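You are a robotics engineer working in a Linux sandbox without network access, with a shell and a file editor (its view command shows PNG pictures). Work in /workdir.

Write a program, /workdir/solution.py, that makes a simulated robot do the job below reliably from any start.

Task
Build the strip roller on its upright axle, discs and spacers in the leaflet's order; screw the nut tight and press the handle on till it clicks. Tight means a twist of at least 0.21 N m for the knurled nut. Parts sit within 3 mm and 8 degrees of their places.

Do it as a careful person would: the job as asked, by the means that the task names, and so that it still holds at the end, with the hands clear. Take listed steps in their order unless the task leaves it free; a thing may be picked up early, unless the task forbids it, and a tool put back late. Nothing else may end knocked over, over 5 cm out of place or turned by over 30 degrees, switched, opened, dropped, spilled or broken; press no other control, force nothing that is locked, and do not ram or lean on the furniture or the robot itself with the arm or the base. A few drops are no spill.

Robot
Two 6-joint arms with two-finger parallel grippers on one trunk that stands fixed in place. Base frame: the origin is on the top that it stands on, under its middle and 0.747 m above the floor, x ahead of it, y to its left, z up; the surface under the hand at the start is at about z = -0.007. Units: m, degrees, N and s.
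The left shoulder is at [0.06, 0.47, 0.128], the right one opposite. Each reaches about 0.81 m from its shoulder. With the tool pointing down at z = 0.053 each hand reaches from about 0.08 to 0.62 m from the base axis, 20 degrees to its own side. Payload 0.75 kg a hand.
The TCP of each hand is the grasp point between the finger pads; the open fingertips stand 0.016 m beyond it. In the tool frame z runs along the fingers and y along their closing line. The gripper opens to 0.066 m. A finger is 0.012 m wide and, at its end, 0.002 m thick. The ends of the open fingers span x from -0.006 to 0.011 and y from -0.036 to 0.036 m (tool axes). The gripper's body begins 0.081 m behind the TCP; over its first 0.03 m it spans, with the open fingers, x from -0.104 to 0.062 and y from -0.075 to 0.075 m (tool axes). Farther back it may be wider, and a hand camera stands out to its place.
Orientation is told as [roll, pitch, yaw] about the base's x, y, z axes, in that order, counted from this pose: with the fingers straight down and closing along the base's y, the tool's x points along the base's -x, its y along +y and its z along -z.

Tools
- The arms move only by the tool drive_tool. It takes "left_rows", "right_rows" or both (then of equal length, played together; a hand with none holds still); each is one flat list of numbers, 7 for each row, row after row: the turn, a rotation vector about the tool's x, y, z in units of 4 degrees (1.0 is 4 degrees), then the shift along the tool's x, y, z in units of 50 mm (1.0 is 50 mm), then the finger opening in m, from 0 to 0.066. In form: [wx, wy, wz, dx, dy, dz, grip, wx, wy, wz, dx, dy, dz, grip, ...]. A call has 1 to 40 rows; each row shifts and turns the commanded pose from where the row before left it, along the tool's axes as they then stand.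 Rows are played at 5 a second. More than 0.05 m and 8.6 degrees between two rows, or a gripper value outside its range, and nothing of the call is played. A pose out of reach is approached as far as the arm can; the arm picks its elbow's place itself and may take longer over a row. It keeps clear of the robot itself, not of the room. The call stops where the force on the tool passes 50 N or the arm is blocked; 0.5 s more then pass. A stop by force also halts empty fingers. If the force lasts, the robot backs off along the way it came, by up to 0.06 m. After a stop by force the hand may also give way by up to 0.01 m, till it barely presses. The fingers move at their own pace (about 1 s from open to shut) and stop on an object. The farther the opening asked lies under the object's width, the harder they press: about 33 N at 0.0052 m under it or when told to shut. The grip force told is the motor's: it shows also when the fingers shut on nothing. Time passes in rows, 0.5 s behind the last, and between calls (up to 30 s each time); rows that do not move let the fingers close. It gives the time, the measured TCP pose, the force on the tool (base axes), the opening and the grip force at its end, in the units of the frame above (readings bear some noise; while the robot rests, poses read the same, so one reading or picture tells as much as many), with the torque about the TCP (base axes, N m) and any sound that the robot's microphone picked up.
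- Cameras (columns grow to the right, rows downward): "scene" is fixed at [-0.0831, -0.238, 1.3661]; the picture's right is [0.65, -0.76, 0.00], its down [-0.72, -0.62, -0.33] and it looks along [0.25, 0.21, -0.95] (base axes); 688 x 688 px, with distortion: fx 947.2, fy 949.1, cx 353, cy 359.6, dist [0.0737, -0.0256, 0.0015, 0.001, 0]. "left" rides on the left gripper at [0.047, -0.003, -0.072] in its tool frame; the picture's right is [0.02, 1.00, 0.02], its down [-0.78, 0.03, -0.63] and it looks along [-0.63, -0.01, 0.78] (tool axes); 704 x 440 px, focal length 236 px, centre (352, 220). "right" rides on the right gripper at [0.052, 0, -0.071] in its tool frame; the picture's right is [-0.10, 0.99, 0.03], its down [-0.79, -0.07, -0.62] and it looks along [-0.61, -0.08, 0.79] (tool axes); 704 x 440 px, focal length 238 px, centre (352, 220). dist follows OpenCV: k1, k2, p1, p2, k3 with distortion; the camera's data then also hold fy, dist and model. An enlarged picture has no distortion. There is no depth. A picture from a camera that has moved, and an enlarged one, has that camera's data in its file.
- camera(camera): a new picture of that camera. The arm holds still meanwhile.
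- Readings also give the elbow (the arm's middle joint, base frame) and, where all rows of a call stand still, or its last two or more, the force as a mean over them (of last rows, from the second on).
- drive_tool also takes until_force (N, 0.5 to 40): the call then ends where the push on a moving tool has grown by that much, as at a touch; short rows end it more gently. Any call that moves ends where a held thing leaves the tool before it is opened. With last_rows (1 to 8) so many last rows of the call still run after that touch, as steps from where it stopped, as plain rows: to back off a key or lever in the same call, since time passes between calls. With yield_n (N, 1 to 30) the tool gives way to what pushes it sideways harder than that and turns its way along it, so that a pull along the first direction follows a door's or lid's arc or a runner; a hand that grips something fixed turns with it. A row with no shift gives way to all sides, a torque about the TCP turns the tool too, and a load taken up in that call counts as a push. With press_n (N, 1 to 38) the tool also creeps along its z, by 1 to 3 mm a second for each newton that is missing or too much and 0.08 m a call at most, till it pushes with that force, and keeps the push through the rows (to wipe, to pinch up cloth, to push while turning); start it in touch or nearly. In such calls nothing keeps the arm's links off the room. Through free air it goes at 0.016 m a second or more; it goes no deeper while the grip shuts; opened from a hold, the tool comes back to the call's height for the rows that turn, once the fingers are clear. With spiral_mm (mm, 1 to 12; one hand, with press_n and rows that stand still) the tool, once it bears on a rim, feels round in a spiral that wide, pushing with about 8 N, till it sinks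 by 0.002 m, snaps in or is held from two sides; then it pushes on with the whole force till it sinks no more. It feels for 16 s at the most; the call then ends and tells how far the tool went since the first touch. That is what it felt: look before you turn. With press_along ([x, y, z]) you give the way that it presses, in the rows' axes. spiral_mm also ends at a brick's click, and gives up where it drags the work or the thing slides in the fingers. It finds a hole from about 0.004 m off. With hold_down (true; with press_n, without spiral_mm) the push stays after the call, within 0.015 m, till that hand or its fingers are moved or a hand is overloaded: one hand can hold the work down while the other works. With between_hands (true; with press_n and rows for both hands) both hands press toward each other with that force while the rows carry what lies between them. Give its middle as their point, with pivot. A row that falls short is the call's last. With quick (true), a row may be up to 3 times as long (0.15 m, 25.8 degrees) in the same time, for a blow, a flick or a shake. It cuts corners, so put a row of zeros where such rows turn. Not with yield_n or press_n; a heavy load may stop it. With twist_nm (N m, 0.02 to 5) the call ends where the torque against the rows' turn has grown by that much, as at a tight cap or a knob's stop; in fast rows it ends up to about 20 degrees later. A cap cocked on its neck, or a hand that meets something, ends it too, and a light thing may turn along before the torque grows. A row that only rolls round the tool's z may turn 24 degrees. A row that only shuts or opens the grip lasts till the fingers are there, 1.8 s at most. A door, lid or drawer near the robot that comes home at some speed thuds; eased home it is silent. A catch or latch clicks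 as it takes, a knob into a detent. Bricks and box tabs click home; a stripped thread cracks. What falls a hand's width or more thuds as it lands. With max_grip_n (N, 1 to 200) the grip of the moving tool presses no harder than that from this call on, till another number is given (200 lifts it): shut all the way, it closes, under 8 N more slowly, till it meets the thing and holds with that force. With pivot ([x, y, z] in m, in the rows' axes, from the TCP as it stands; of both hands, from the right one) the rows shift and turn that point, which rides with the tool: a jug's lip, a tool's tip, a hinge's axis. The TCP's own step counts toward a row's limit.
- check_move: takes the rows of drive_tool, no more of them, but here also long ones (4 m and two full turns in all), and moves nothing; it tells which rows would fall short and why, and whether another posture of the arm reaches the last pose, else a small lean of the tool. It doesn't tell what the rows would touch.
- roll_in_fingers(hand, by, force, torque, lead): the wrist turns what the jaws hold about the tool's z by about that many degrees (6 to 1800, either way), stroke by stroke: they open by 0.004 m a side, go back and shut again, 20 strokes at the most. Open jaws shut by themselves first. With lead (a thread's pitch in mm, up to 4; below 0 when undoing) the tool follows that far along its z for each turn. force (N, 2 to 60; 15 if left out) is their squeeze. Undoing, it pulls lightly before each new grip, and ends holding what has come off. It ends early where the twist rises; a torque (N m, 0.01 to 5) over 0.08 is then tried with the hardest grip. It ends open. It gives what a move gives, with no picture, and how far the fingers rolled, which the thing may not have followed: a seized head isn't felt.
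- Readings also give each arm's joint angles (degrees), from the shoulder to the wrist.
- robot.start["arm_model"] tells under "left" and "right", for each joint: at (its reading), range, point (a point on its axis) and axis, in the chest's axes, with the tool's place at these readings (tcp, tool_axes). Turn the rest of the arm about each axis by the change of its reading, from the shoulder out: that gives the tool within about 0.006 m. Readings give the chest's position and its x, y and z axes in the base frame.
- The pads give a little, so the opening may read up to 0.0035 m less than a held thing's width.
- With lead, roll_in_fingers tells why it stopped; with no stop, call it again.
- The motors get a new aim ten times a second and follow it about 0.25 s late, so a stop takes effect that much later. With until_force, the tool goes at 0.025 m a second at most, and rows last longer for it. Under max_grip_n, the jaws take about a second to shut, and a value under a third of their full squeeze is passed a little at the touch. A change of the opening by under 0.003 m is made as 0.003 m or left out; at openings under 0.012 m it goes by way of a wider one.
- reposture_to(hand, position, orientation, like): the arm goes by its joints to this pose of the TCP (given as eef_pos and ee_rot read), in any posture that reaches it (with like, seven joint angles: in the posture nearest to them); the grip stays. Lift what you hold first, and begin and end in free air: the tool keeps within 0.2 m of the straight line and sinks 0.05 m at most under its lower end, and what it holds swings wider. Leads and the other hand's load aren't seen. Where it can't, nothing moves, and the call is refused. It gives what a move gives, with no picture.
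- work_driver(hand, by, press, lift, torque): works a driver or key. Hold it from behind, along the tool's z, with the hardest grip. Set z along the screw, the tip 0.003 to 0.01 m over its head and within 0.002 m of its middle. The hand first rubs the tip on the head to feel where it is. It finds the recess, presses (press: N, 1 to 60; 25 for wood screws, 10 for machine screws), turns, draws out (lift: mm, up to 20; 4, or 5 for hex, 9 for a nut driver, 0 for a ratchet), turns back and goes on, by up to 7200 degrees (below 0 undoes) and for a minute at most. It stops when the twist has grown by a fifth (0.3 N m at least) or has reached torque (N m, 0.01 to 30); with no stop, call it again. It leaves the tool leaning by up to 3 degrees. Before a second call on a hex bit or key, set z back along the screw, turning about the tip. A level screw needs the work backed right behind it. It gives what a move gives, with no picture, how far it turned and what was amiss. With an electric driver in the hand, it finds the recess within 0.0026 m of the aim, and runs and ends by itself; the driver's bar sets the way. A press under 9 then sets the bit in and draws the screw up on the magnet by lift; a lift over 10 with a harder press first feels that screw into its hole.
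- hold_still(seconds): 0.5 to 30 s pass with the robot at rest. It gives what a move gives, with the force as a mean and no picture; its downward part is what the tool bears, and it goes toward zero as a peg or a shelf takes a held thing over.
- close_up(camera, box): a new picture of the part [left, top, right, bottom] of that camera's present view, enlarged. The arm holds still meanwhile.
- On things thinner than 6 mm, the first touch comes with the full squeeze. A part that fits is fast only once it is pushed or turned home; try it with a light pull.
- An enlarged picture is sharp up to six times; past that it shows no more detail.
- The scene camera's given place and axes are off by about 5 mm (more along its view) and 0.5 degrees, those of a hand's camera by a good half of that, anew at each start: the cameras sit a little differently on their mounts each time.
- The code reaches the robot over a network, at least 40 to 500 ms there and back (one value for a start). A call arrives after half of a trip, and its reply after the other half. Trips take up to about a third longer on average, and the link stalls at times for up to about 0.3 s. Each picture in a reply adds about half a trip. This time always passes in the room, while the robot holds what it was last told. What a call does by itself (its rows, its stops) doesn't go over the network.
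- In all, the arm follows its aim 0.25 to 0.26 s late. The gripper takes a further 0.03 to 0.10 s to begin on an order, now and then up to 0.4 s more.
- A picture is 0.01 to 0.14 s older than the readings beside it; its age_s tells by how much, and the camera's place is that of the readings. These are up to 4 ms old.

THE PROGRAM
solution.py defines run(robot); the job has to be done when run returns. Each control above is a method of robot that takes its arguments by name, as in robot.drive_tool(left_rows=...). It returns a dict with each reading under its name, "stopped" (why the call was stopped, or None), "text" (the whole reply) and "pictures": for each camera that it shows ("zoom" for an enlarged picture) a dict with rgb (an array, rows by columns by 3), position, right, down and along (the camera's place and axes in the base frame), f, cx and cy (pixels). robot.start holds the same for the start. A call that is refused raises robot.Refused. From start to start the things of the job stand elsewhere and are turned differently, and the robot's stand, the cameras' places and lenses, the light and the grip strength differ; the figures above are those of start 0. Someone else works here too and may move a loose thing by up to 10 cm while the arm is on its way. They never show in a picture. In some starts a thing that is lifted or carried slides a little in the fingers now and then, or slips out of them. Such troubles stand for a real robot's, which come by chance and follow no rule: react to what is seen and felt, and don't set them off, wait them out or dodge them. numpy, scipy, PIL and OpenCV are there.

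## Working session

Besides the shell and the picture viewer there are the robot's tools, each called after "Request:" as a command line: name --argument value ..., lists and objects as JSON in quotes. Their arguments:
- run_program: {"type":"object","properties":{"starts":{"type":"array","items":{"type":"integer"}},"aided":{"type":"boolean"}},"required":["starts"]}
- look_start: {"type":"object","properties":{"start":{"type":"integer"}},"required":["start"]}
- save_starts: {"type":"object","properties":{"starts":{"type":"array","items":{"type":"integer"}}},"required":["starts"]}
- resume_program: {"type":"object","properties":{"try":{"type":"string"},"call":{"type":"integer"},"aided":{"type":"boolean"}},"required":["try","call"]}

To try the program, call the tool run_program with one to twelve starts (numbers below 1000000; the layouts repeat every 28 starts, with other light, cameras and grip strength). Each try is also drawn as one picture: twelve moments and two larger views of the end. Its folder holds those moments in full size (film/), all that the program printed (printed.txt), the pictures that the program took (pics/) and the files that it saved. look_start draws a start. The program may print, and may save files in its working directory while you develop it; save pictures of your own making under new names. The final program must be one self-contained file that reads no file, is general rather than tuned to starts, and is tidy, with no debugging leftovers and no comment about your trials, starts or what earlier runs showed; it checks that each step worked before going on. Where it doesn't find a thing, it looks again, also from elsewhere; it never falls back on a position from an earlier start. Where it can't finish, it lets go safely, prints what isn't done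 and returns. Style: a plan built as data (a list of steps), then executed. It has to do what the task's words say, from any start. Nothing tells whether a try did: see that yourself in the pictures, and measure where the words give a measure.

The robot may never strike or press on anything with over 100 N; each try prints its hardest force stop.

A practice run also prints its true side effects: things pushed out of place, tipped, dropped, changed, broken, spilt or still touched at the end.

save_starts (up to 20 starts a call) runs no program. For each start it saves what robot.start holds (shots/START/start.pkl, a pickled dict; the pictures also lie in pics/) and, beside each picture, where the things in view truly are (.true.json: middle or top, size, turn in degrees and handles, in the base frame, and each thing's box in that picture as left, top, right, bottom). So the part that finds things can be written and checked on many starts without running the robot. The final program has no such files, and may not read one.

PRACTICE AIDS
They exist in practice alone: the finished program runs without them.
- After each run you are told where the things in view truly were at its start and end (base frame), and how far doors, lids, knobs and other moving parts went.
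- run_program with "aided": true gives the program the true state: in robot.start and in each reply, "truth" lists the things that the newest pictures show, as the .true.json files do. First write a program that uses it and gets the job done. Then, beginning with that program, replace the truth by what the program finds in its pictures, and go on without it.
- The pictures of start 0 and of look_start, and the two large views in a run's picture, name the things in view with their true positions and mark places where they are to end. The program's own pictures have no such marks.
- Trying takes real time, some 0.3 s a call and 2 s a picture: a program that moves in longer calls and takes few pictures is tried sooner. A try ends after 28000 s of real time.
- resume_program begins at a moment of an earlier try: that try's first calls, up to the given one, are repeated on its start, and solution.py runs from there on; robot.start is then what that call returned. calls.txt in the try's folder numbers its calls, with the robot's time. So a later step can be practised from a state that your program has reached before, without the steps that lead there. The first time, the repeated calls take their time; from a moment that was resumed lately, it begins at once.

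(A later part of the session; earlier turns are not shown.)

View /workdir/v/b.png

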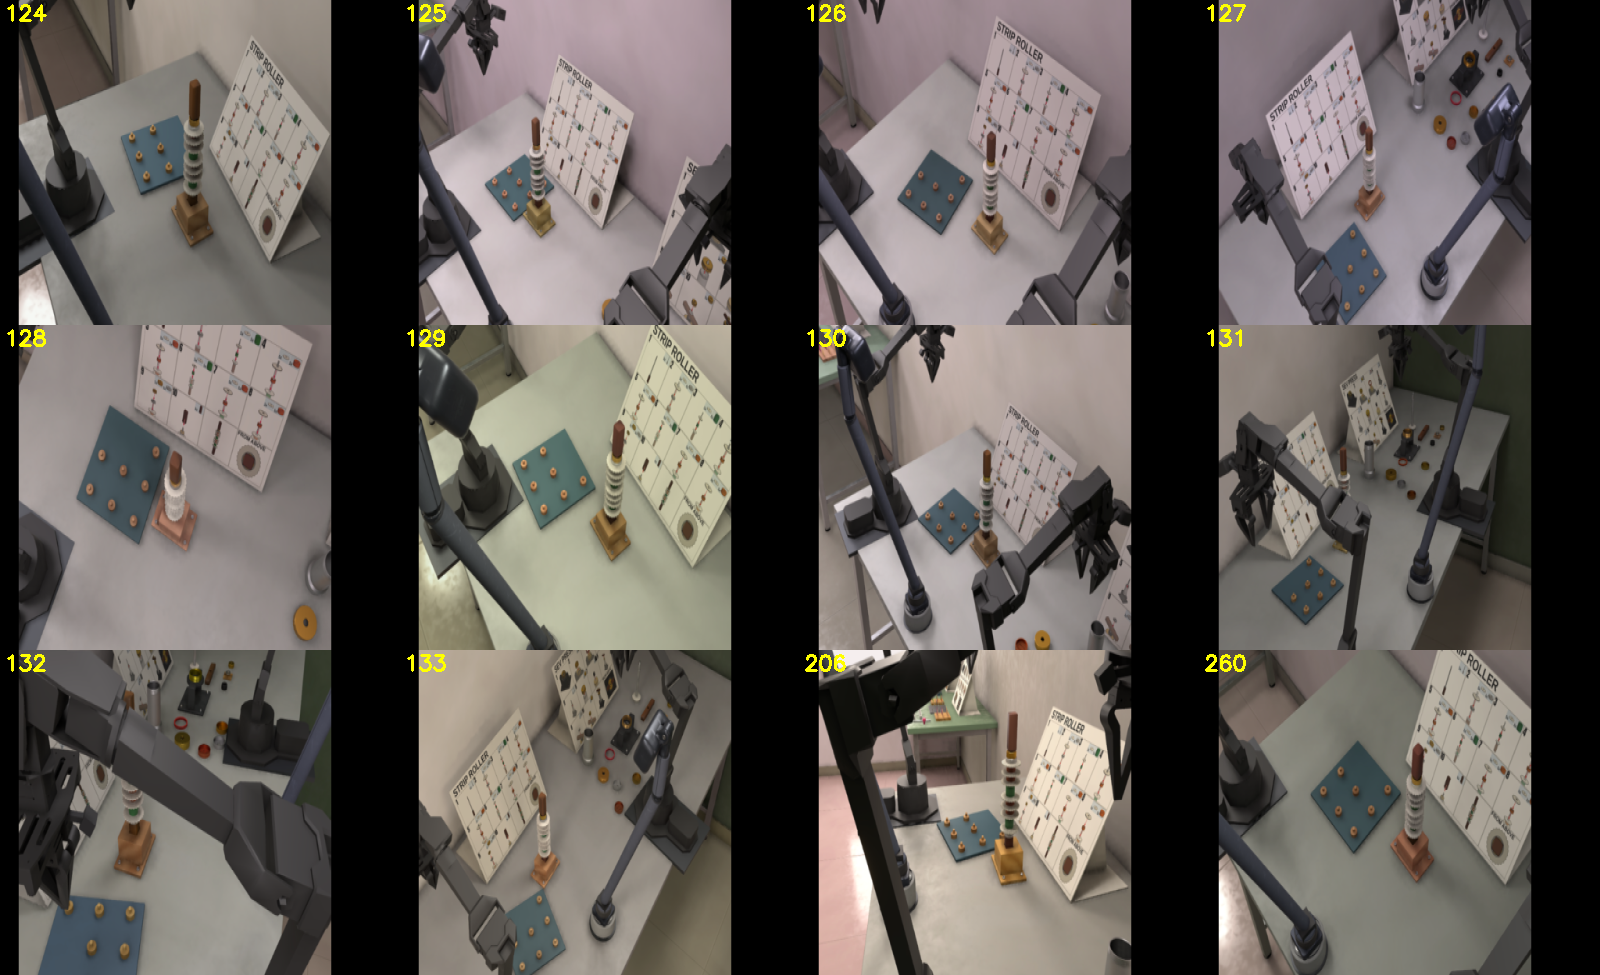

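Request:
run_program --starts '[143,145,149,190,135,136,137,138,139,140,141,142]'

```text
start 143: the program ran to its end; ended at 1533 s after 856 calls; force stops 0; side effects: none; picture: runs/034_start143/film.png
truly, at the start (base frame, m): end collar middle [0.391, -0.166, 0.001], turned 108.0 degrees; fluted disc middle [0.266, 0.212, 0.017], turned 110.0 degrees; wide spacer middle [0.237, -0.022, 0.009], turned -35.0 degrees; fluted disc middle [0.276, 0.282, 0.017], turned 75.0 degrees; narrow spacer middle [0.23, -0.203, 0.003], turned -76.0 degrees; fluted disc middle [0.285, 0.352, 0.017], turned -77.0 degrees; narrow spacer middle [0.33, -0.085, 0.003], turned -79.0 degrees; fluted disc middle [0.34, 0.205, 0.017], turned 74.0 degrees; wide spacer middle [0.411, -0.006, 0.009], turned -177.0 degrees; fluted disc middle [0.346, 0.273, 0.017], turned -87.0 degrees; narrow spacer middle [0.215, -0.288, 0.003], turned -141.0 degrees; fluted disc middle [0.357, 0.344, 0.017], turned 83.0 degrees; narrow spacer middle [0.222, 0.1, 0.003], turned 130.0 degrees; fluted disc middle [0.412, 0.195, 0.017], turned -82.0 degrees; end collar middle [0.335, -0.247, 0.001], turned 78.0 degrees; knurled nut middle [0.455, -0.068, 0.003], turned 178.0 degrees
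truly, at the end (base frame, m): end collar middle [0.341, 0.039, 0.074], turned 11.0 degrees; fluted disc middle [0.341, 0.039, 0.123], turned 0.0 degrees; wide spacer middle [0.341, 0.04, 0.153], turned -67.0 degrees; fluted disc middle [0.341, 0.04, 0.166], turned -52.0 degrees; narrow spacer middle [0.341, 0.04, 0.174], turned -46.0 degrees; fluted disc middle [0.341, 0.04, 0.198], turned 141.0 degrees; narrow spacer middle [0.341, 0.04, 0.115], turned -134.0 degrees; fluted disc middle [0.341, 0.04, 0.08], turned -30.0 degrees; wide spacer middle [0.341, 0.04, 0.094], turned 114.0 degrees; fluted disc middle [0.341, 0.039, 0.139], turned -30.0 degrees; narrow spacer middle [0.341, 0.039, 0.19], turned 105.0 degrees; fluted disc middle [0.341, 0.04, 0.182], turned 149.0 degrees; narrow spacer middle [0.341, 0.04, 0.131], turned 41.0 degrees; fluted disc middle [0.341, 0.04, 0.107], turned -19.0 degrees; end collar middle [0.341, 0.04, 0.204], turned -143.0 degrees; knurled nut middle [0.341, 0.04, 0.213], turned 24.0 degrees
The strip roller is built.

start 145: the program ran to its end; ended at 1468 s after 828 calls; force stops 0; side effects: none; picture: runs/034_start145/film.png
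truly, at the start (base frame, m): end collar middle [0.354, -0.325, -0.002], turned -87.0 degrees; fluted disc middle [0.253, 0.133, 0.014], turned 120.0 degrees; wide spacer middle [0.404, -0.113, 0.006], turned 77.0 degrees; fluted disc middle [0.239, 0.207, 0.014], turned -93.0 degrees; narrow spacer middle [0.059, -0.201, 0.0], turned 132.0 degrees; fluted disc middle [0.223, 0.279, 0.014], turned 108.0 degrees; narrow spacer middle [0.178, -0.018, 0.0], turned 143.0 degrees; fluted disc middle [0.329, 0.148, 0.014], turned 104.0 degrees; wide spacer middle [0.449, -0.108, 0.006], turned -119.0 degrees; fluted disc middle [0.313, 0.223, 0.014], turned -62.0 degrees; narrow spacer middle [0.429, -0.02, 0.0], turned -150.0 degrees; fluted disc middle [0.299, 0.294, 0.014], turned -49.0 degrees; narrow spacer middle [0.527, -0.246, 0.0], turned -9.0 degrees; fluted disc middle [0.405, 0.166, 0.014], turned -79.0 degrees; end collar middle [0.48, -0.013, -0.002], turned 34.0 degrees; knurled nut middle [0.262, -0.186, -0.001], turned -140.0 degrees
truly, at the end (base frame, m): end collar middle [0.355, -0.009, 0.213], turned 45.0 degrees; fluted disc middle [0.355, -0.009, 0.11], turned 79.0 degrees; fluted disc middle [0.355, -0.009, 0.173], turned 137.0 degrees; fluted disc middle [0.355, -0.009, 0.206], turned -161.0 degrees; narrow spacer middle [0.355, -0.009, 0.136], turned -165.0 degrees; fluted disc middle [0.355, -0.009, 0.082], turned -4.0 degrees; wide spacer middle [0.355, -0.009, 0.158], turned -143.0 degrees; fluted disc middle [0.355, -0.009, 0.144], turned -28.0 degrees; narrow spacer middle [0.355, -0.009, 0.119], turned 139.0 degrees; fluted disc middle [0.355, -0.009, 0.189], turned 23.0 degrees; narrow spacer middle [0.355, -0.009, 0.181], turned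 -50.0 degrees; fluted disc middle [0.355, -0.009, 0.127], turned 174.0 degrees; end collar middle [0.355, -0.009, 0.075], turned 41.0 degrees; knurled nut middle [0.355, -0.009, 0.222], turned 86.0 degrees; roller handle middle [0.355, -0.009, 0.26], turned -174.0 degrees; press barrel middle [0.475, -0.401, 0.058], turned -79.0 degrees
The strip roller is built.

start 149: the program ran to its end; ended at 1839 s after 829 calls; force stops 0; side effects: none; picture: runs/034_start149/film.png
truly, at the start (base frame, m): end collar middle [0.453, -0.032, -0.006], turned 9.0 degrees; fluted disc middle [0.275, 0.104, 0.011], turned 120.0 degrees; wide spacer middle [0.288, -0.32, 0.002], turned -25.0 degrees; fluted disc middle [0.261, 0.18, 0.011], turned 111.0 degrees; narrow spacer middle [0.487, -0.097, -0.004], turned -27.0 degrees; fluted disc middle [0.244, 0.253, 0.011], turned 112.0 degrees; narrow spacer middle [0.432, -0.156, -0.004], turned 131.0 degrees; fluted disc middle [0.353, 0.12, 0.011], turned 122.0 degrees; wide spacer middle [0.314, -0.097, 0.002], turned -78.0 degrees; fluted disc middle [0.338, 0.195, 0.011], turned 91.0 degrees; narrow spacer middle [0.254, -0.189, -0.004], turned 99.0 degrees; fluted disc middle [0.322, 0.268, 0.011], turned -87.0 degrees; narrow spacer middle [0.172, -0.037, -0.004], turned 11.0 degrees; fluted disc middle [0.433, 0.137, 0.011], turned -56.0 degrees; end collar middle [0.452, -0.308, -0.006], turned 104.0 degrees; knurled nut middle [0.119, -0.051, -0.004], turned -130.0 degrees
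truly, at the end (base frame, m): fluted disc middle [0.364, -0.048, 0.11], turned 157.0 degrees; wide spacer middle [0.365, -0.048, 0.095], turned 103.0 degrees; fluted disc middle [0.364, -0.048, 0.174], turned 62.0 degrees; fluted disc middle [0.364, -0.047, 0.209], turned -37.0 degrees; fluted disc middle [0.364, -0.048, 0.081], turned 103.0 degrees; wide spacer middle [0.365, -0.047, 0.16], turned -55.0 degrees; fluted disc middle [0.364, -0.048, 0.145], turned 123.0 degrees; fluted disc middle [0.365, -0.048, 0.192], turned 6.0 degrees; fluted disc middle [0.364, -0.048, 0.127], turned -165.0 degrees; end collar middle [0.364, -0.048, 0.215], turned 36.0 degrees; knurled nut middle [0.364, -0.048, 0.225], turned 72.0 degrees; roller handle middle [0.364, -0.048, 0.264], turned -83.0 degrees; press barrel middle [0.484, -0.544, 0.05], turned -52.0 degrees; star die middle [0.315, -0.517, -0.004], turned -124.0 degrees; press lid middle [0.406, -0.417, -0.001], turned -67.0 degrees; ribbon die middle [0.298, -0.389, -0.004], turned -138.0 degrees
slide on disc: the fingers did not get around the disc
slide on narrow spacer: the narrow spacer is no longer where it was
slide on disc: the fingers did not get around the disc
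The strip roller is built.

start 190: the program ran to its end; ended at 1889 s after 897 calls; force stops 0; side effects: none; picture: runs/034_start190/film.png
truly, at the start (base frame, m): end collar middle [0.287, 0.007, -0.003], turned -145.0 degrees; fluted disc middle [0.237, 0.08, 0.015], turned -95.0 degrees; wide spacer middle [0.416, 0.01, 0.006], turned -131.0 degrees; fluted disc middle [0.236, 0.162, 0.015], turned -92.0 degrees; narrow spacer middle [0.157, -0.082, 0.0], turned 94.0 degrees; fluted disc middle [0.236, 0.24, 0.015], turned -76.0 degrees; narrow spacer middle [0.435, -0.183, 0.0], turned 164.0 degrees; fluted disc middle [0.319, 0.078, 0.015], turned -91.0 degrees; wide spacer middle [0.267, -0.348, 0.006], turned -109.0 degrees; fluted disc middle [0.32, 0.159, 0.015], turned 62.0 degrees; narrow spacer middle [0.305, -0.17, 0.0], turned 73.0 degrees; fluted disc middle [0.319, 0.241, 0.015], turned -76.0 degrees; narrow spacer middle [0.22, -0.187, 0.0], turned 62.0 degrees; fluted disc middle [0.406, 0.079, 0.015], turned 99.0 degrees; end collar middle [0.43, -0.054, -0.003], turned -97.0 degrees; knurled nut middle [0.168, -0.015, -0.001], turned -13.0 degrees
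truly, at the end (base frame, m): end collar middle [0.349, -0.047, 0.082], turned 30.0 degrees; fluted disc middle [0.348, -0.047, 0.138], turned -159.0 degrees; wide spacer middle [0.348, -0.047, 0.104], turned 18.0 degrees; fluted disc middle [0.349, -0.047, 0.188], turned -106.0 degrees; narrow spacer middle [0.349, -0.047, 0.215], turned -19.0 degrees; fluted disc middle [0.349, -0.047, 0.225], turned 149.0 degrees; fluted disc middle [0.348, -0.047, 0.089], turned -54.0 degrees; wide spacer middle [0.349, -0.047, 0.172], turned 156.0 degrees; fluted disc middle [0.348, -0.047, 0.157], turned 27.0 degrees; narrow spacer middle [0.349, -0.047, 0.129], turned -18.0 degrees; fluted disc middle [0.349, -0.047, 0.206], turned 32.0 degrees; narrow spacer middle [0.349, -0.047, 0.197], turned -60.0 degrees; fluted disc middle [0.349, -0.047, 0.12], turned 128.0 degrees; end collar middle [0.349, -0.047, 0.232], turned -133.0 degrees; knurled nut middle [0.349, -0.047, 0.242], turned 158.0 degrees; roller handle middle [0.349, -0.047, 0.283], turned -178.0 degrees
slide on collar: the fingers did not get around the collar
The strip roller is built.

start 135: the program ran to its end; ended at 1480 s after 762 calls; force stops 0; side effects: none; picture: runs/034_start135/film.png
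truly, at the start (base frame, m): end collar middle [0.158, 0.065, -0.003], turned 107.0 degrees; fluted disc middle [0.229, 0.185, 0.014], turned -59.0 degrees; wide spacer middle [0.315, -0.269, 0.005], turned -31.0 degrees; fluted disc middle [0.218, 0.262, 0.014], turned 90.0 degrees; narrow spacer middle [0.537, -0.175, -0.001], turned 134.0 degrees; fluted disc middle [0.206, 0.34, 0.014], turned -73.0 degrees; narrow spacer middle [0.355, -0.098, -0.001], turned -88.0 degrees; fluted disc middle [0.31, 0.198, 0.014], turned -64.0 degrees; wide spacer middle [0.459, 0.13, 0.005], turned -172.0 degrees; fluted disc middle [0.299, 0.275, 0.014], turned -75.0 degrees; narrow spacer middle [0.29, -0.055, -0.001], turned -131.0 degrees; fluted disc middle [0.288, 0.35, 0.014], turned 92.0 degrees; narrow spacer middle [0.143, -0.24, -0.001], turned -43.0 degrees; fluted disc middle [0.391, 0.21, 0.014], turned -65.0 degrees; end collar middle [0.584, -0.201, -0.003], turned 78.0 degrees; knurled nut middle [0.283, 0.006, -0.002], turned -6.0 degrees
truly, at the end (base frame, m): end collar middle [0.374, 0.046, 0.078], turned -131.0 degrees; fluted disc middle [0.373, 0.046, 0.132], turned 68.0 degrees; wide spacer middle [0.373, 0.046, 0.165], turned 119.0 degrees; fluted disc middle [0.373, 0.046, 0.18], turned -24.0 degrees; narrow spacer middle [0.373, 0.046, 0.189], turned 80.0 degrees; fluted disc middle [0.373, 0.046, 0.215], turned 172.0 degrees; narrow spacer middle [0.373, 0.046, 0.141], turned -111.0 degrees; fluted disc middle [0.373, 0.046, 0.085], turned 68.0 degrees; wide spacer middle [0.373, 0.046, 0.1], turned -176.0 degrees; fluted disc middle [0.373, 0.046, 0.15], turned -17.0 degrees; fluted disc middle [0.373, 0.046, 0.198], turned 177.0 degrees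; narrow spacer middle [0.373, 0.046, 0.206], turned -14.0 degrees; fluted disc middle [0.373, 0.046, 0.115], turned 11.0 degrees; end collar middle [0.373, 0.046, 0.222], turned 41.0 degrees; knurled nut middle [0.373, 0.046, 0.232], turned -36.0 degrees; roller handle middle [0.373, 0.046, 0.272], turned -90.0 degrees
The strip roller is built.

start 136: the program ran to its end; ended at 1662 s after 863 calls; force stops 0; side effects: none; picture: runs/034_start136/film.png
truly, at the start (base frame, m): end collar middle [0.164, 0.058, -0.002], turned 57.0 degrees; fluted disc middle [0.274, 0.197, 0.015], turned -63.0 degrees; wide spacer middle [0.304, -0.003, 0.007], turned -102.0 degrees; fluted disc middle [0.273, 0.277, 0.015], turned 55.0 degrees; narrow spacer middle [0.184, -0.122, 0.0], turned 103.0 degrees; fluted disc middle [0.274, 0.356, 0.015], turned 70.0 degrees; narrow spacer middle [0.476, -0.032, 0.0], turned -16.0 degrees; fluted disc middle [0.359, 0.198, 0.015], turned -103.0 degrees; wide spacer middle [0.237, -0.021, 0.007], turned 0.0 degrees; fluted disc middle [0.357, 0.278, 0.015], turned -106.0 degrees; narrow spacer middle [0.186, 0.123, 0.0], turned -53.0 degrees; fluted disc middle [0.354, 0.356, 0.015], turned 101.0 degrees; narrow spacer middle [0.343, -0.079, 0.0], turned -159.0 degrees; fluted disc middle [0.439, 0.199, 0.015], turned 103.0 degrees; end collar middle [0.292, -0.111, -0.002], turned 43.0 degrees; knurled nut middle [0.172, 0.173, 0.0], turned 121.0 degrees
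truly, at the end (base frame, m): end collar middle [0.369, 0.061, 0.226], turned 156.0 degrees; fluted disc middle [0.369, 0.061, 0.135], turned 173.0 degrees; fluted disc middle [0.369, 0.06, 0.183], turned -57.0 degrees; fluted disc middle [0.369, 0.06, 0.219], turned -61.0 degrees; narrow spacer middle [0.369, 0.061, 0.144], turned -40.0 degrees; fluted disc middle [0.368, 0.061, 0.087], turned 168.0 degrees; fluted disc middle [0.369, 0.061, 0.153], turned -49.0 degrees; fluted disc middle [0.369, 0.061, 0.201], turned 178.0 degrees; fluted disc middle [0.369, 0.061, 0.117], turned 174.0 degrees; end collar middle [0.369, 0.061, 0.08], turned 12.0 degrees; knurled nut middle [0.369, 0.061, 0.236], turned -175.0 degrees; roller handle middle [0.369, 0.061, 0.276], turned -90.0 degrees; press barrel middle [0.447, -0.449, 0.051], turned -47.0 degrees; fine sev die middle [0.288, -0.52, -0.001], turned -62.0 degrees; sealing ring middle [0.347, -0.444, -0.002], turned -129.0 degrees; star die middle [0.228, -0.426, -0.001], turned -36.0 degrees
slide on nut: the nut is no longer where it was
slide on nut: the left hand was stopped: stopped in row 8 (left hand): the held thing left the tool; the commanded pose is now the measured one
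The strip roller is built.

start 137: the program ran to its end; ended at 1787 s after 811 calls; force stops 0; side effects: none; picture: runs/034_start137/film.png
truly, at the start (base frame, m): end collar middle [0.192, -0.08, -0.006], turned -98.0 degrees; fluted disc middle [0.263, 0.262, 0.009], turned 93.0 degrees; wide spacer middle [0.369, -0.062, 0.001], turned 81.0 degrees; fluted disc middle [0.259, 0.331, 0.009], turned -94.0 degrees; narrow spacer middle [0.238, 0.175, -0.004], turned 34.0 degrees; fluted disc middle [0.259, 0.401, 0.009], turned -92.0 degrees; narrow spacer middle [0.382, 0.019, -0.004], turned 145.0 degrees; fluted disc middle [0.336, 0.263, 0.009], turned 105.0 degrees; wide spacer middle [0.307, -0.203, 0.001], turned 136.0 degrees; fluted disc middle [0.331, 0.334, 0.009], turned -62.0 degrees; narrow spacer middle [0.296, 0.064, -0.004], turned -174.0 degrees; fluted disc middle [0.33, 0.404, 0.009], turned -75.0 degrees; narrow spacer middle [0.177, 0.111, -0.004], turned 21.0 degrees; fluted disc middle [0.409, 0.265, 0.009], turned 87.0 degrees; end collar middle [0.34, 0.177, -0.006], turned -113.0 degrees; knurled nut middle [0.327, -0.026, -0.005], turned -76.0 degrees
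truly, at the end (base frame, m): end collar middle [0.391, 0.112, 0.196], turned -40.0 degrees; fluted disc middle [0.391, 0.111, 0.115], turned -21.0 degrees; wide spacer middle [0.391, 0.111, 0.086], turned 55.0 degrees; fluted disc middle [0.391, 0.111, 0.158], turned 143.0 degrees; fluted disc middle [0.391, 0.112, 0.19], turned 125.0 degrees; fluted disc middle [0.391, 0.111, 0.1], turned 33.0 degrees; wide spacer middle [0.391, 0.112, 0.145], turned -167.0 degrees; fluted disc middle [0.391, 0.112, 0.131], turned -4.0 degrees; fluted disc middle [0.391, 0.111, 0.174], turned -16.0 degrees; fluted disc middle [0.391, 0.111, 0.073], turned 168.0 degrees; end collar middle [0.391, 0.111, 0.067], turned -169.0 degrees; knurled nut middle [0.391, 0.111, 0.205], turned 47.0 degrees; roller handle middle [0.391, 0.111, 0.24], turned 83.0 degrees; press barrel middle [0.402, -0.326, 0.048], turned -92.0 degrees; sealing ring middle [0.307, -0.453, -0.006], turned -137.0 degrees; sev press leaflet middle [0.574, -0.585, 0.121], turned -97.0 degrees
slide on nut: the nut is no longer where it was
slide on nut: the left hand was stopped: stopped in row 5 (left hand): the held thing left the tool; the commanded pose is now the measured one
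slide on nut: the left hand was stopped: stopped in row 8 (left hand): the held thing left the tool; the commanded pose is now the measured one
The strip roller is built.

start 138: the program ran to its end; ended at 1616 s after 839 calls; force stops 0; side effects: none; picture: runs/034_start138/film.png
truly, at the start (base frame, m): end collar middle [0.442, -0.033, -0.004], turned 155.0 degrees; fluted disc middle [0.247, 0.167, 0.012], turned 66.0 degrees; wide spacer middle [0.265, -0.251, 0.003], turned -31.0 degrees; fluted disc middle [0.258, 0.239, 0.012], turned 74.0 degrees; narrow spacer middle [0.159, -0.05, -0.002], turned -154.0 degrees; fluted disc middle [0.27, 0.313, 0.012], turned 63.0 degrees; narrow spacer middle [0.418, -0.095, -0.002], turned -89.0 degrees; fluted disc middle [0.322, 0.156, 0.012], turned 84.0 degrees; wide spacer middle [0.393, -0.185, 0.003], turned 86.0 degrees; fluted disc middle [0.334, 0.227, 0.012], turned -106.0 degrees; narrow spacer middle [0.485, -0.302, -0.002], turned -112.0 degrees; fluted disc middle [0.346, 0.3, 0.012], turned -130.0 degrees; narrow spacer middle [0.599, -0.258, -0.002], turned 79.0 degrees; fluted disc middle [0.398, 0.143, 0.012], turned -116.0 degrees; end collar middle [0.428, 0.06, -0.004], turned 158.0 degrees; knurled nut middle [0.226, -0.106, -0.003], turned -153.0 degrees
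truly, at the end (base frame, m): end collar middle [0.356, 0.008, 0.207], turned 15.0 degrees; fluted disc middle [0.356, 0.009, 0.123], turned 50.0 degrees; wide spacer middle [0.357, 0.009, 0.153], turned -140.0 degrees; fluted disc middle [0.356, 0.009, 0.167], turned -43.0 degrees; narrow spacer middle [0.356, 0.009, 0.131], turned 87.0 degrees; fluted disc middle [0.356, 0.008, 0.2], turned -76.0 degrees; narrow spacer middle [0.356, 0.009, 0.114], turned -132.0 degrees; fluted disc middle [0.356, 0.009, 0.106], turned 6.0 degrees; wide spacer middle [0.356, 0.009, 0.092], turned -162.0 degrees; fluted disc middle [0.356, 0.009, 0.139], turned -44.0 degrees; narrow spacer middle [0.356, 0.009, 0.176], turned -175.0 degrees; fluted disc middle [0.356, 0.009, 0.184], turned -54.0 degrees; narrow spacer middle [0.356, 0.009, 0.192], turned 31.0 degrees; fluted disc middle [0.356, 0.009, 0.078], turned -42.0 degrees; end collar middle [0.356, 0.009, 0.072], turned -131.0 degrees; knurled nut middle [0.356, 0.009, 0.216], turned -60.0 degrees
slide on wide spacer: the wide spacer is no longer where it was
The strip roller is built.

start 139: the program ran to its end; ended at 1530 s after 804 calls; force stops 0; side effects: none; picture: runs/034_start139/film.png
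truly, at the start (base frame, m): end collar middle [0.469, 0.077, -0.003], turned 172.0 degrees; fluted disc middle [0.238, 0.144, 0.014], turned -70.0 degrees; wide spacer middle [0.119, -0.014, 0.006], turned -70.0 degrees; fluted disc middle [0.242, 0.221, 0.014], turned 72.0 degrees; narrow spacer middle [0.27, -0.091, -0.001], turned 53.0 degrees; fluted disc middle [0.249, 0.297, 0.014], turned -102.0 degrees; narrow spacer middle [0.249, -0.199, -0.001], turned -77.0 degrees; fluted disc middle [0.321, 0.139, 0.014], turned -76.0 degrees; wide spacer middle [0.124, -0.285, 0.006], turned 157.0 degrees; fluted disc middle [0.325, 0.215, 0.014], turned 85.0 degrees; narrow spacer middle [0.208, -0.131, -0.001], turned -57.0 degrees; fluted disc middle [0.329, 0.293, 0.014], turned -87.0 degrees; narrow spacer middle [0.392, -0.299, -0.001], turned -177.0 degrees; fluted disc middle [0.4, 0.136, 0.014], turned 103.0 degrees; end collar middle [0.35, 0.061, -0.003], turned -115.0 degrees; knurled nut middle [0.38, -0.228, -0.001], turned 137.0 degrees
truly, at the end (base frame, m): end collar middle [0.371, -0.017, 0.221], turned 14.0 degrees; fluted disc middle [0.371, -0.018, 0.132], turned -81.0 degrees; wide spacer middle [0.371, -0.017, 0.1], turned 34.0 degrees; fluted disc middle [0.371, -0.017, 0.179], turned -47.0 degrees; fluted disc middle [0.371, -0.018, 0.214], turned -8.0 degrees; narrow spacer middle [0.371, -0.017, 0.188], turned -77.0 degrees; fluted disc middle [0.371, -0.018, 0.115], turned -156.0 degrees; wide spacer middle [0.371, -0.018, 0.164], turned -113.0 degrees; fluted disc middle [0.371, -0.018, 0.15], turned -144.0 degrees; fluted disc middle [0.371, -0.018, 0.197], turned 14.0 degrees; narrow spacer middle [0.371, -0.018, 0.206],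 turned 99.0 degrees; fluted disc middle [0.371, -0.018, 0.085], turned 172.0 degrees; end collar middle [0.371, -0.018, 0.078], turned -88.0 degrees; knurled nut middle [0.371, -0.018, 0.231], turned 96.0 degrees; roller handle middle [0.371, -0.018, 0.271], turned -175.0 degrees; star die middle [0.345, -0.484, -0.001], turned -73.0 degrees
The strip roller is built.

start 140: the program ran to its end; ended at 1819 s after 823 calls; force stops 0; side effects: none; picture: runs/034_start140/film.png
truly, at the start (base frame, m): end collar middle [0.306, -0.065, -0.003], turned 25.0 degrees; fluted disc middle [0.249, 0.217, 0.014], turned 71.0 degrees; wide spacer middle [0.467, -0.253, 0.005], turned 122.0 degrees; fluted disc middle [0.263, 0.29, 0.014], turned -88.0 degrees; narrow spacer middle [0.446, 0.097, -0.001], turned 154.0 degrees; fluted disc middle [0.279, 0.368, 0.014], turned -89.0 degrees; narrow spacer middle [0.45, -0.025, -0.001], turned 50.0 degrees; fluted disc middle [0.327, 0.2, 0.014], turned 87.0 degrees; wide spacer middle [0.252, -0.228, 0.005], turned -4.0 degrees; fluted disc middle [0.34, 0.274, 0.014], turned 99.0 degrees; narrow spacer middle [0.216, 0.061, -0.001], turned -140.0 degrees; fluted disc middle [0.355, 0.35, 0.014], turned -86.0 degrees; narrow spacer middle [0.321, -0.25, -0.001], turned -95.0 degrees; fluted disc middle [0.404, 0.185, 0.014], turned 76.0 degrees; end collar middle [0.423, -0.194, -0.003], turned 82.0 degrees; knurled nut middle [0.128, -0.086, -0.002], turned 156.0 degrees
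truly, at the end (base frame, m): end collar middle [0.343, 0.038, 0.076], turned -78.0 degrees; fluted disc middle [0.342, 0.038, 0.13], turned -47.0 degrees; wide spacer middle [0.343, 0.038, 0.162], turned 41.0 degrees; fluted disc middle [0.342, 0.038, 0.176], turned 137.0 degrees; narrow spacer middle [0.343, 0.038, 0.121], turned -169.0 degrees; fluted disc middle [0.342, 0.038, 0.211], turned 136.0 degrees; narrow spacer middle [0.342, 0.038, 0.138], turned 28.0 degrees; fluted disc middle [0.343, 0.038, 0.112], turned 131.0 degrees; wide spacer middle [0.343, 0.038, 0.098], turned 128.0 degrees; fluted disc middle [0.343, 0.038, 0.147], turned 166.0 degrees; narrow spacer middle [0.342, 0.038, 0.185], turned -97.0 degrees; fluted disc middle [0.342, 0.038, 0.194], turned -19.0 degrees; narrow spacer middle [0.342, 0.038, 0.202], turned 44.0 degrees; fluted disc middle [0.343, 0.037, 0.083], turned 134.0 degrees; end collar middle [0.342, 0.038, 0.218], turned -153.0 degrees; knurled nut middle [0.342, 0.038, 0.227], turned 36.0 degrees
The strip roller is built.

start 141: the program ran to its end; ended at 1495 s after 765 calls; force stops 0; side effects: none; picture: runs/034_start141/film.png
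truly, at the start (base frame, m): end collar middle [0.183, 0.09, -0.001], turned -63.0 degrees; fluted disc middle [0.308, 0.199, 0.016], turned -67.0 degrees; wide spacer middle [0.36, -0.068, 0.007], turned -22.0 degrees; fluted disc middle [0.307, 0.272, 0.016], turned -96.0 degrees; narrow spacer middle [0.301, -0.069, 0.001], turned 180.0 degrees; fluted disc middle [0.304, 0.348, 0.016], turned 87.0 degrees; narrow spacer middle [0.152, -0.129, 0.001], turned 163.0 degrees; fluted disc middle [0.386, 0.2, 0.016], turned 82.0 degrees; wide spacer middle [0.363, -0.014, 0.007], turned 31.0 degrees; fluted disc middle [0.382, 0.275, 0.016], turned 57.0 degrees; narrow spacer middle [0.399, -0.146, 0.001], turned -140.0 degrees; fluted disc middle [0.381, 0.348, 0.016], turned 95.0 degrees; narrow spacer middle [0.202, 0.23, 0.001], turned 24.0 degrees; fluted disc middle [0.464, 0.202, 0.016], turned 109.0 degrees; end collar middle [0.501, -0.276, -0.001], turned -58.0 degrees; knurled nut middle [0.46, 0.107, 0.001], turned -142.0 degrees
truly, at the end (base frame, m): end collar middle [0.342, 0.079, 0.077], turned -149.0 degrees; fluted disc middle [0.341, 0.079, 0.083], turned -30.0 degrees; wide spacer middle [0.341, 0.08, 0.16], turned -64.0 degrees; fluted disc middle [0.342, 0.08, 0.146], turned 141.0 degrees; narrow spacer middle [0.342, 0.079, 0.12], turned -165.0 degrees; fluted disc middle [0.342, 0.079, 0.208], turned -46.0 degrees; fluted disc middle [0.342, 0.08, 0.112], turned 110.0 degrees; wide spacer middle [0.342, 0.08, 0.098], turned -3.0 degrees; fluted disc middle [0.342, 0.079, 0.174], turned 113.0 degrees; narrow spacer middle [0.342, 0.08, 0.183], turned -176.0 degrees; fluted disc middle [0.342, 0.08, 0.191], turned 163.0 degrees; fluted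 disc middle [0.342, 0.079, 0.129], turned 45.0 degrees; end collar middle [0.342, 0.079, 0.214], turned 70.0 degrees; knurled nut middle [0.342, 0.08, 0.224], turned 38.0 degrees; roller handle middle [0.342, 0.08, 0.262], turned -88.0 degrees; press barrel middle [0.433, -0.409, 0.058], turned -75.0 degrees
The strip roller is built.

start 142: the program ran to its end; ended at 324 s after 167 calls; force stops 0; side effects: none; picture: runs/034_start142/film.png
truly, at the start (base frame, m): end collar middle [0.327, 0.125, 0.004], turned -78.0 degrees; fluted disc middle [0.34, 0.299, 0.019], turned 68.0 degrees; wide spacer middle [0.385, 0.076, 0.011], turned 49.0 degrees; fluted disc middle [0.339, 0.369, 0.019], turned 95.0 degrees; narrow spacer middle [0.474, 0.081, 0.005], turned -80.0 degrees; fluted disc middle [0.34, 0.441, 0.019], turned 59.0 degrees; narrow spacer middle [0.359, -0.029, 0.005], turned -150.0 degrees; fluted disc middle [0.415, 0.3, 0.019], turned -90.0 degrees; wide spacer middle [0.479, 0.195, 0.011], turned 81.0 degrees; fluted disc middle [0.414, 0.37, 0.019], turned -95.0 degrees; narrow spacer middle [0.415, -0.026, 0.005], turned -147.0 degrees; fluted disc middle [0.411, 0.441, 0.019], turned 95.0 degrees; narrow spacer middle [0.173, 0.087, 0.005], turned 161.0 degrees; fluted disc middle [0.489, 0.3, 0.019], turned -90.0 degrees; end collar middle [0.186, 0.285, 0.004], turned -2.0 degrees; knurled nut middle [0.347, -0.122, 0.005], turned -46.0 degrees
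truly, at the end (base frame, m): end collar middle [0.327, 0.125, 0.004], turned -78.0 degrees; fluted disc middle [0.34, 0.299, 0.019], turned 68.0 degrees; wide spacer middle [0.385, 0.076, 0.011], turned 49.0 degrees; fluted disc middle [0.339, 0.369, 0.019], turned 95.0 degrees; narrow spacer middle [0.474, 0.081, 0.005], turned -80.0 degrees; fluted disc middle [0.34, 0.441, 0.019], turned 59.0 degrees; narrow spacer middle [0.359, -0.029, 0.005], turned -150.0 degrees; fluted disc middle [0.415, 0.3, 0.019], turned -90.0 degrees; wide spacer middle [0.479, 0.195, 0.011], turned 81.0 degrees; fluted disc middle [0.414, 0.37, 0.019], turned -95.0 degrees; narrow spacer middle [0.415, -0.026, 0.005], turned -147.0 degrees; fluted disc middle [0.411, 0.441, 0.019], turned 95.0 degrees; narrow spacer middle [0.173, 0.087, 0.005], turned 161.0 degrees; fluted disc middle [0.489, 0.3, 0.019], turned -90.0 degrees; end collar middle [0.186, 0.285, 0.004], turned -2.0 degrees; knurled nut middle [0.347, -0.122, 0.005], turned -46.0 degrees
Looking the table over: the leaflet cannot be read
Looking the table over: the left hand did not get where it was sent
Not done: the whole roller.
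```

```bash
cd /workdir && grep -v '#DBG' src/p6_job.py | sed -n '1,150p'; grep -n "leaflet\|Leaflet" src/p4_room.py | head -30; cat t61.py | head -60
```

```text
# ----------------------------------------------------------------------------- getting to know the table

PARK = (-5 * DEG, 0.27, 0.35, 0.0)
SWEEPS = [[(bearing * DEG, 0.28, 0.35, -2 * DEG) for bearing in range(-10, 96, 15)],
          [(bearing * DEG, 0.31, 0.38, 22 * DEG) for bearing in range(88, -12, -14)]]
TWISTED = [(30 * DEG, 0.30, 0.35, -5 * DEG, -50 * DEG, -25 * DEG), (70 * DEG, 0.30, 0.35, 0.0, 70 * DEG, 25 * DEG)]
FAR_ROUND, CLOSE_BY = (0.03, 0.02, 0.01), (0.01,)  # the room that a hand tries to keep on its way


class Workplace:
    """The two hands, what they know of the table, and how they get about and look at things."""

    def __init__(self, robot):
        self.robot = robot
        self.scene = SceneCamera(robot.start)
        self.hands = [Hand(robot, name) for name in ("left", "right")]
        self.map = Map([self.scene] + self.hands)
        self.rng = np.random.default_rng(0)
        self.cloud = self.fixtures = self.axle = self.leaflet = self.active = None
        self.views, self.overview, self.blocks = [], [], []

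    def obstacles(self, without=None, axle=True):
        points = [self.fixtures] + [part.points(self.map.scale) for part in self.map.loose() if part is not without]
        return Obstacles(np.vstack(points + [self.axle.points()] * axle), self.map.table, self.blocks[:2])

    def travel(self, hand, goal, rooms=FAR_ROUND):
        """Takes a hand to given joint angles, after parking the other one."""
        if self.active not in (None, hand):
            self.park()
        self.active = hand
        hand.follow(self.obstacles().route(hand, goal, rooms), speed=0.7 if hand.load else 1.0)

    def park(self):
        if self.active is not None:
            self.travel(self.active, self.active.posture(*PARK))
            self.active = None

    def scene_views(self):
        size = np.array(self.robot.start["pictures"]["scene"]["rgb"].shape[1::-1])
        corners = [np.array([i, j]) * 0.31 for i in range(3) for j in range(3)]
        boxes = [np.r_[size * corner, size * (corner + 0.38)].astype(int).tolist() for corner in corners]
        return [View(self.scene, self.robot.close_up(camera="scene", box=box)["pictures"]["zoom"]) for box in boxes]

    def survey(self):
        """Looks the table over from above everything on it, and maps what is there."""
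        def visit(hand, postures, look=True):
            for posture in postures:
                hand.follow(np.linspace(hand.q, hand.posture(*posture), 40))
                yield hand.look() if look else None

        for hand in self.hands:
            list(visit(hand, [(-hand.side * hand.q[0], *PARK[1:]), PARK], look=False))
        self.overview = self.scene_views()
        own, sweeps = {self.scene: self.overview}, []
        for hand in self.hands:
            sweeps += [list(visit(hand, postures)) for postures in SWEEPS]
            own[hand] = sweeps[-2] + sweeps[-1] + list(visit(hand, TWISTED + [PARK]))
        for carrier, views in own.items():
            carrier.white = white_of(views)
            self.views += views
        self.calibrate(own)
        self.find_fixtures(sweeps)
        for hand in self.hands:
            self.calibrate_closely(hand)
        self.find_fixtures(sweeps)

    def calibrate(self, own):
        for view in own[self.scene]:
            self.map.discover(view)
        self.map.adjust()
        for hand in self.hands:
            shift, support = camera_shift(hand, own[hand])
            if support > 0.5:
                hand.prior[-3:], hand.errors[-3:], hand.spread[-3:] = shift, shift, 0.0004
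            for doubt, least in ((5 * DEG, 4), (1.5 * DEG, 3)):
                for view in own[hand]:
                    self.map.lock_on(view.update(), doubt, least)
                self.map.adjust()
            self.map.scale_doubt = 0.04
            for view in own[hand]:
                self.map.discover(view.update())
            self.map.adjust()
        self.find_stand()
        self.map.sort_out(self.axle.foot)
        for view in self.views:
            self.map.resight(view.update())
        self.map.adjust()

    def calibrate_closely(self, hand):
        """Looks at the parts from near by, in postures that differ as much as they can."""
        parts = [part for part in self.map.loose() if norm(part.p - hand.shoulder) < 0.68]
        used = [hand.q]

        def novelty(sight, q):
            return np.where(sight[:, 2] < -0.55, norm((q[:, None] - used) * [1, 1, 1, 1, 1, 0.5]).min(axis=1), -np.inf)

        for k, part in enumerate(self.rng.permutation(parts * 3)):
            if len(used) <= 12 and self.go_to_see([hand], part.p, (0.22, 0.16)[k % 2], novelty, 0.05):
                view = hand.look()
                for reach in (0.004, 0.008) if len(used) < 6 else (0.003,):
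                    self.map.resight(view, reach)
                if len(used) % 2 == 0:
                    self.map.resight(hand.look(around(part.p, 0.04)))
                    self.map.adjust()
                used.append(hand.q)

    def find_stand(self):
        plate, yaws = self.map.scale * STAND_PLATE, np.arange(-90, 90, 1.5) * DEG
        warmth = warm_map([view.update() for view in self.views], self.map.table + plate[2])
        stands = find_rectangles(*warmth, *plate[:2], yaws, 1)
        if not stands or stands[0][2] < 0.4:
            raise Trouble("the axle's stand is not to be seen")
        self.axle = Axle(np.r_[stands[0][0][:2], self.map.table], stands[0][1], self.map.scale)

    def find_fixtures(self, sweeps):
        """Finds the stand, the board, the handle and the leaflet."""
        self.find_stand()
        table, scale = self.map.table, self.map.scale
        self.blocks = [Block(self.axle.stand, self.axle.yaw, scale * size) for size in (STAND_PLATE, STAND_BLOCK)]
        self.blocks.append(board_under(np.array([part.p for part in self.map.parts if part.on_peg]), scale, table))
        self.map.parts = [part for part in self.map.parts if part.kind != "handle"]
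        self.map.parts += [Part("handle", p, R) for p, R in find_handles(self.views, scale, table)[:1]]
        self.cloud = point_cloud(sweeps)
        self.leaflet = find_leaflet(self.cloud, self.axle.stand, table)
        self.note_fixtures()

    def note_fixtures(self):
        """Gathers points on all that is to stay where it is."""
        table, scale, cloud = self.map.table, self.map.scale, self.cloud
        stand = np.vstack([block.points() for block in self.blocks[:2]])
        foreign = (cloud[:, 2] > table - 0.008) & (cloud[:, 2] < 0.3)
        foreign &= cKDTree(stand[:, :2]).query(cloud[:, :2])[0] > 0.012
        for part in self.map.parts:
            shadow = (cloud[:, 2] < table + 0.006) & (not part.on_peg)
            foreign &= cKDTree(part.points(scale)).query(cloud)[0] > np.where(shadow, 0.04, 0.016)
        cloud = without_strays(cloud[foreign])
        columns = [np.c_[cloud[:, :2], np.maximum(cloud[:, 2] - drop, table)] for drop in np.arange(0, 0.3, 0.01)]
        page = self.leaflet.at(*box_points([-0.01, 0], [1.01, PAGE_HEIGHT], 0.02).T)
        pegs = [part.p + circle(0.005, z, 5) for part in self.map.parts if part.on_peg for z in (-0.005, 0.004, 0.012)]
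        self.fixtures = np.vstack([np.unique(np.round(np.vstack(columns) / 0.005), axis=0) * 0.005,
                                   page, stand, self.blocks[2].points(0.5, 0.5, 0.004), *pegs, self.body_points()])

    def body_points(self):
        """Points on the robot's trunk, which leans backward, and on the arms' bases."""
        points = [circle(0.06 if z < 0.07 else 0.04, z, 24) - 0.15 * z * X for z in np.arange(0, 0.6, 0.015)]
        for hand in self.hands:
            base = [box_points([-0.2, -0.103, 0.005], [0.105, 0.103, 0.005], 0.008)]
            base += [circle(0.08 if z < 0.07 else 0.1, z) for z in np.arange(0.03, 0.18, 0.015)]
146:class Leaflet:
147:    """The leaflet's plane: its lower left corner, its axes as the reader sees them, and its width."""
158:def find_leaflet(cloud, stand, table):
163:        raise Trouble("the leaflet is not to be seen")
176:    return Leaflet(middle + left_edge * right + (table - middle[2]) / up[2] * up, right, up, right_edge - left_edge)
183:def read_spacers(leaflet, views):
184:    """The spacers of the leaflet's frames 3 to 8, each None if its icon cannot be made out."""
188:        patch = leaflet.at(u + across, v + upward)
"""replay the survey of an unlogged run: t61.py RUN START_PKL_RUN"""
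from st import *
import json
def load(f):
    d=json.load(open(f[:-4]+'.json')); d={k:np.array(v) if isinstance(v,list) else v for k,v in d.items()}
    d['rgb']=cv2.imread(f)[:,:,::-1].copy(); return d
def replay(run,other):
    class Rb: start=pickle.load(open(f'runs/{other}/start.pkl','rb'))
    w=Assembly(Rb); F=[f for f in sorted(glob.glob(f'runs/{run}/pics/*.png'),key=lambda f:int(f.split('/')[-1].split('_')[0])) if '/000_' not in f]
    own={w.scene:[View(w.scene,load(f)) for f in F[:9]],w.hands[0]:[View(w.hands[0],load(f)) for f in F[9:28]],w.hands[1]:[View(w.hands[1],load(f)) for f in F[28:47]]}
    for c,v in own.items(): c.white=white_of(v); w.views+=v
    def dump(t):
        print(t)
        for p in w.map.parts:
            if p.kind!='disc': print('  ',p.kind,p.p*1e3,[sum(k[1] is p and v[0] is c for k,v in w.map.sightings.items()) for c in w.map.carriers])
    so=w.map.sort_out
    def f(x): so(x)
    w.map.sort_out=f
    w.calibrate(own); dump('after')
    return w,own,F
if __name__=='__main__':
    w,own,F=replay(*sys.argv[1:3])
    ims=[];p=np.array([.4445,-.024,w.map.rest_height('collar')])
    for v in w.views:
        if v.sees(p):
            x,y=v.project(p).astype(int); r=int(.04/v.pixel_size(p)); im=cv2.copyMakeBorder(bgr(v),r,r,r,r,0)[y:y+2*r,x:x+2*r]
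            ims.append((cv2.resize(im,(160,160),interpolation=cv2.INTER_CUBIC),'%s %d%d'%(v.carrier.name[0],has_colour(v,'collar',w.map.scale,p),w.map.measure(v,'collar',p,.002) is not None)))
    mont([i[0] for i in ims],8,'v/a.png',1,[i[1] for i in ims])
def closely(w,F):
    k=47
    for hand in w.hands:
        for n in range(1,13):
            v=View(hand,load(F[k])); assert hand.name in F[k]; k+=1
            for reach in (0.004, 0.008) if n < 6 else (0.003,): w.map.resight(v,reach)
            if n%2==0: w.map.resight(View(hand,load(F[k]))); k+=1; w.map.adjust()
        print(hand.name,np.percentile(norm(w.map.misses[:, :3]), [50, 90, 99]),round(w.map.scale,3),round(w.map.table*1e3,1))
    for h in w.hands: print(h.name,h.errors[:6]/DEG,h.errors[-3:]*1e3)
    return k
```

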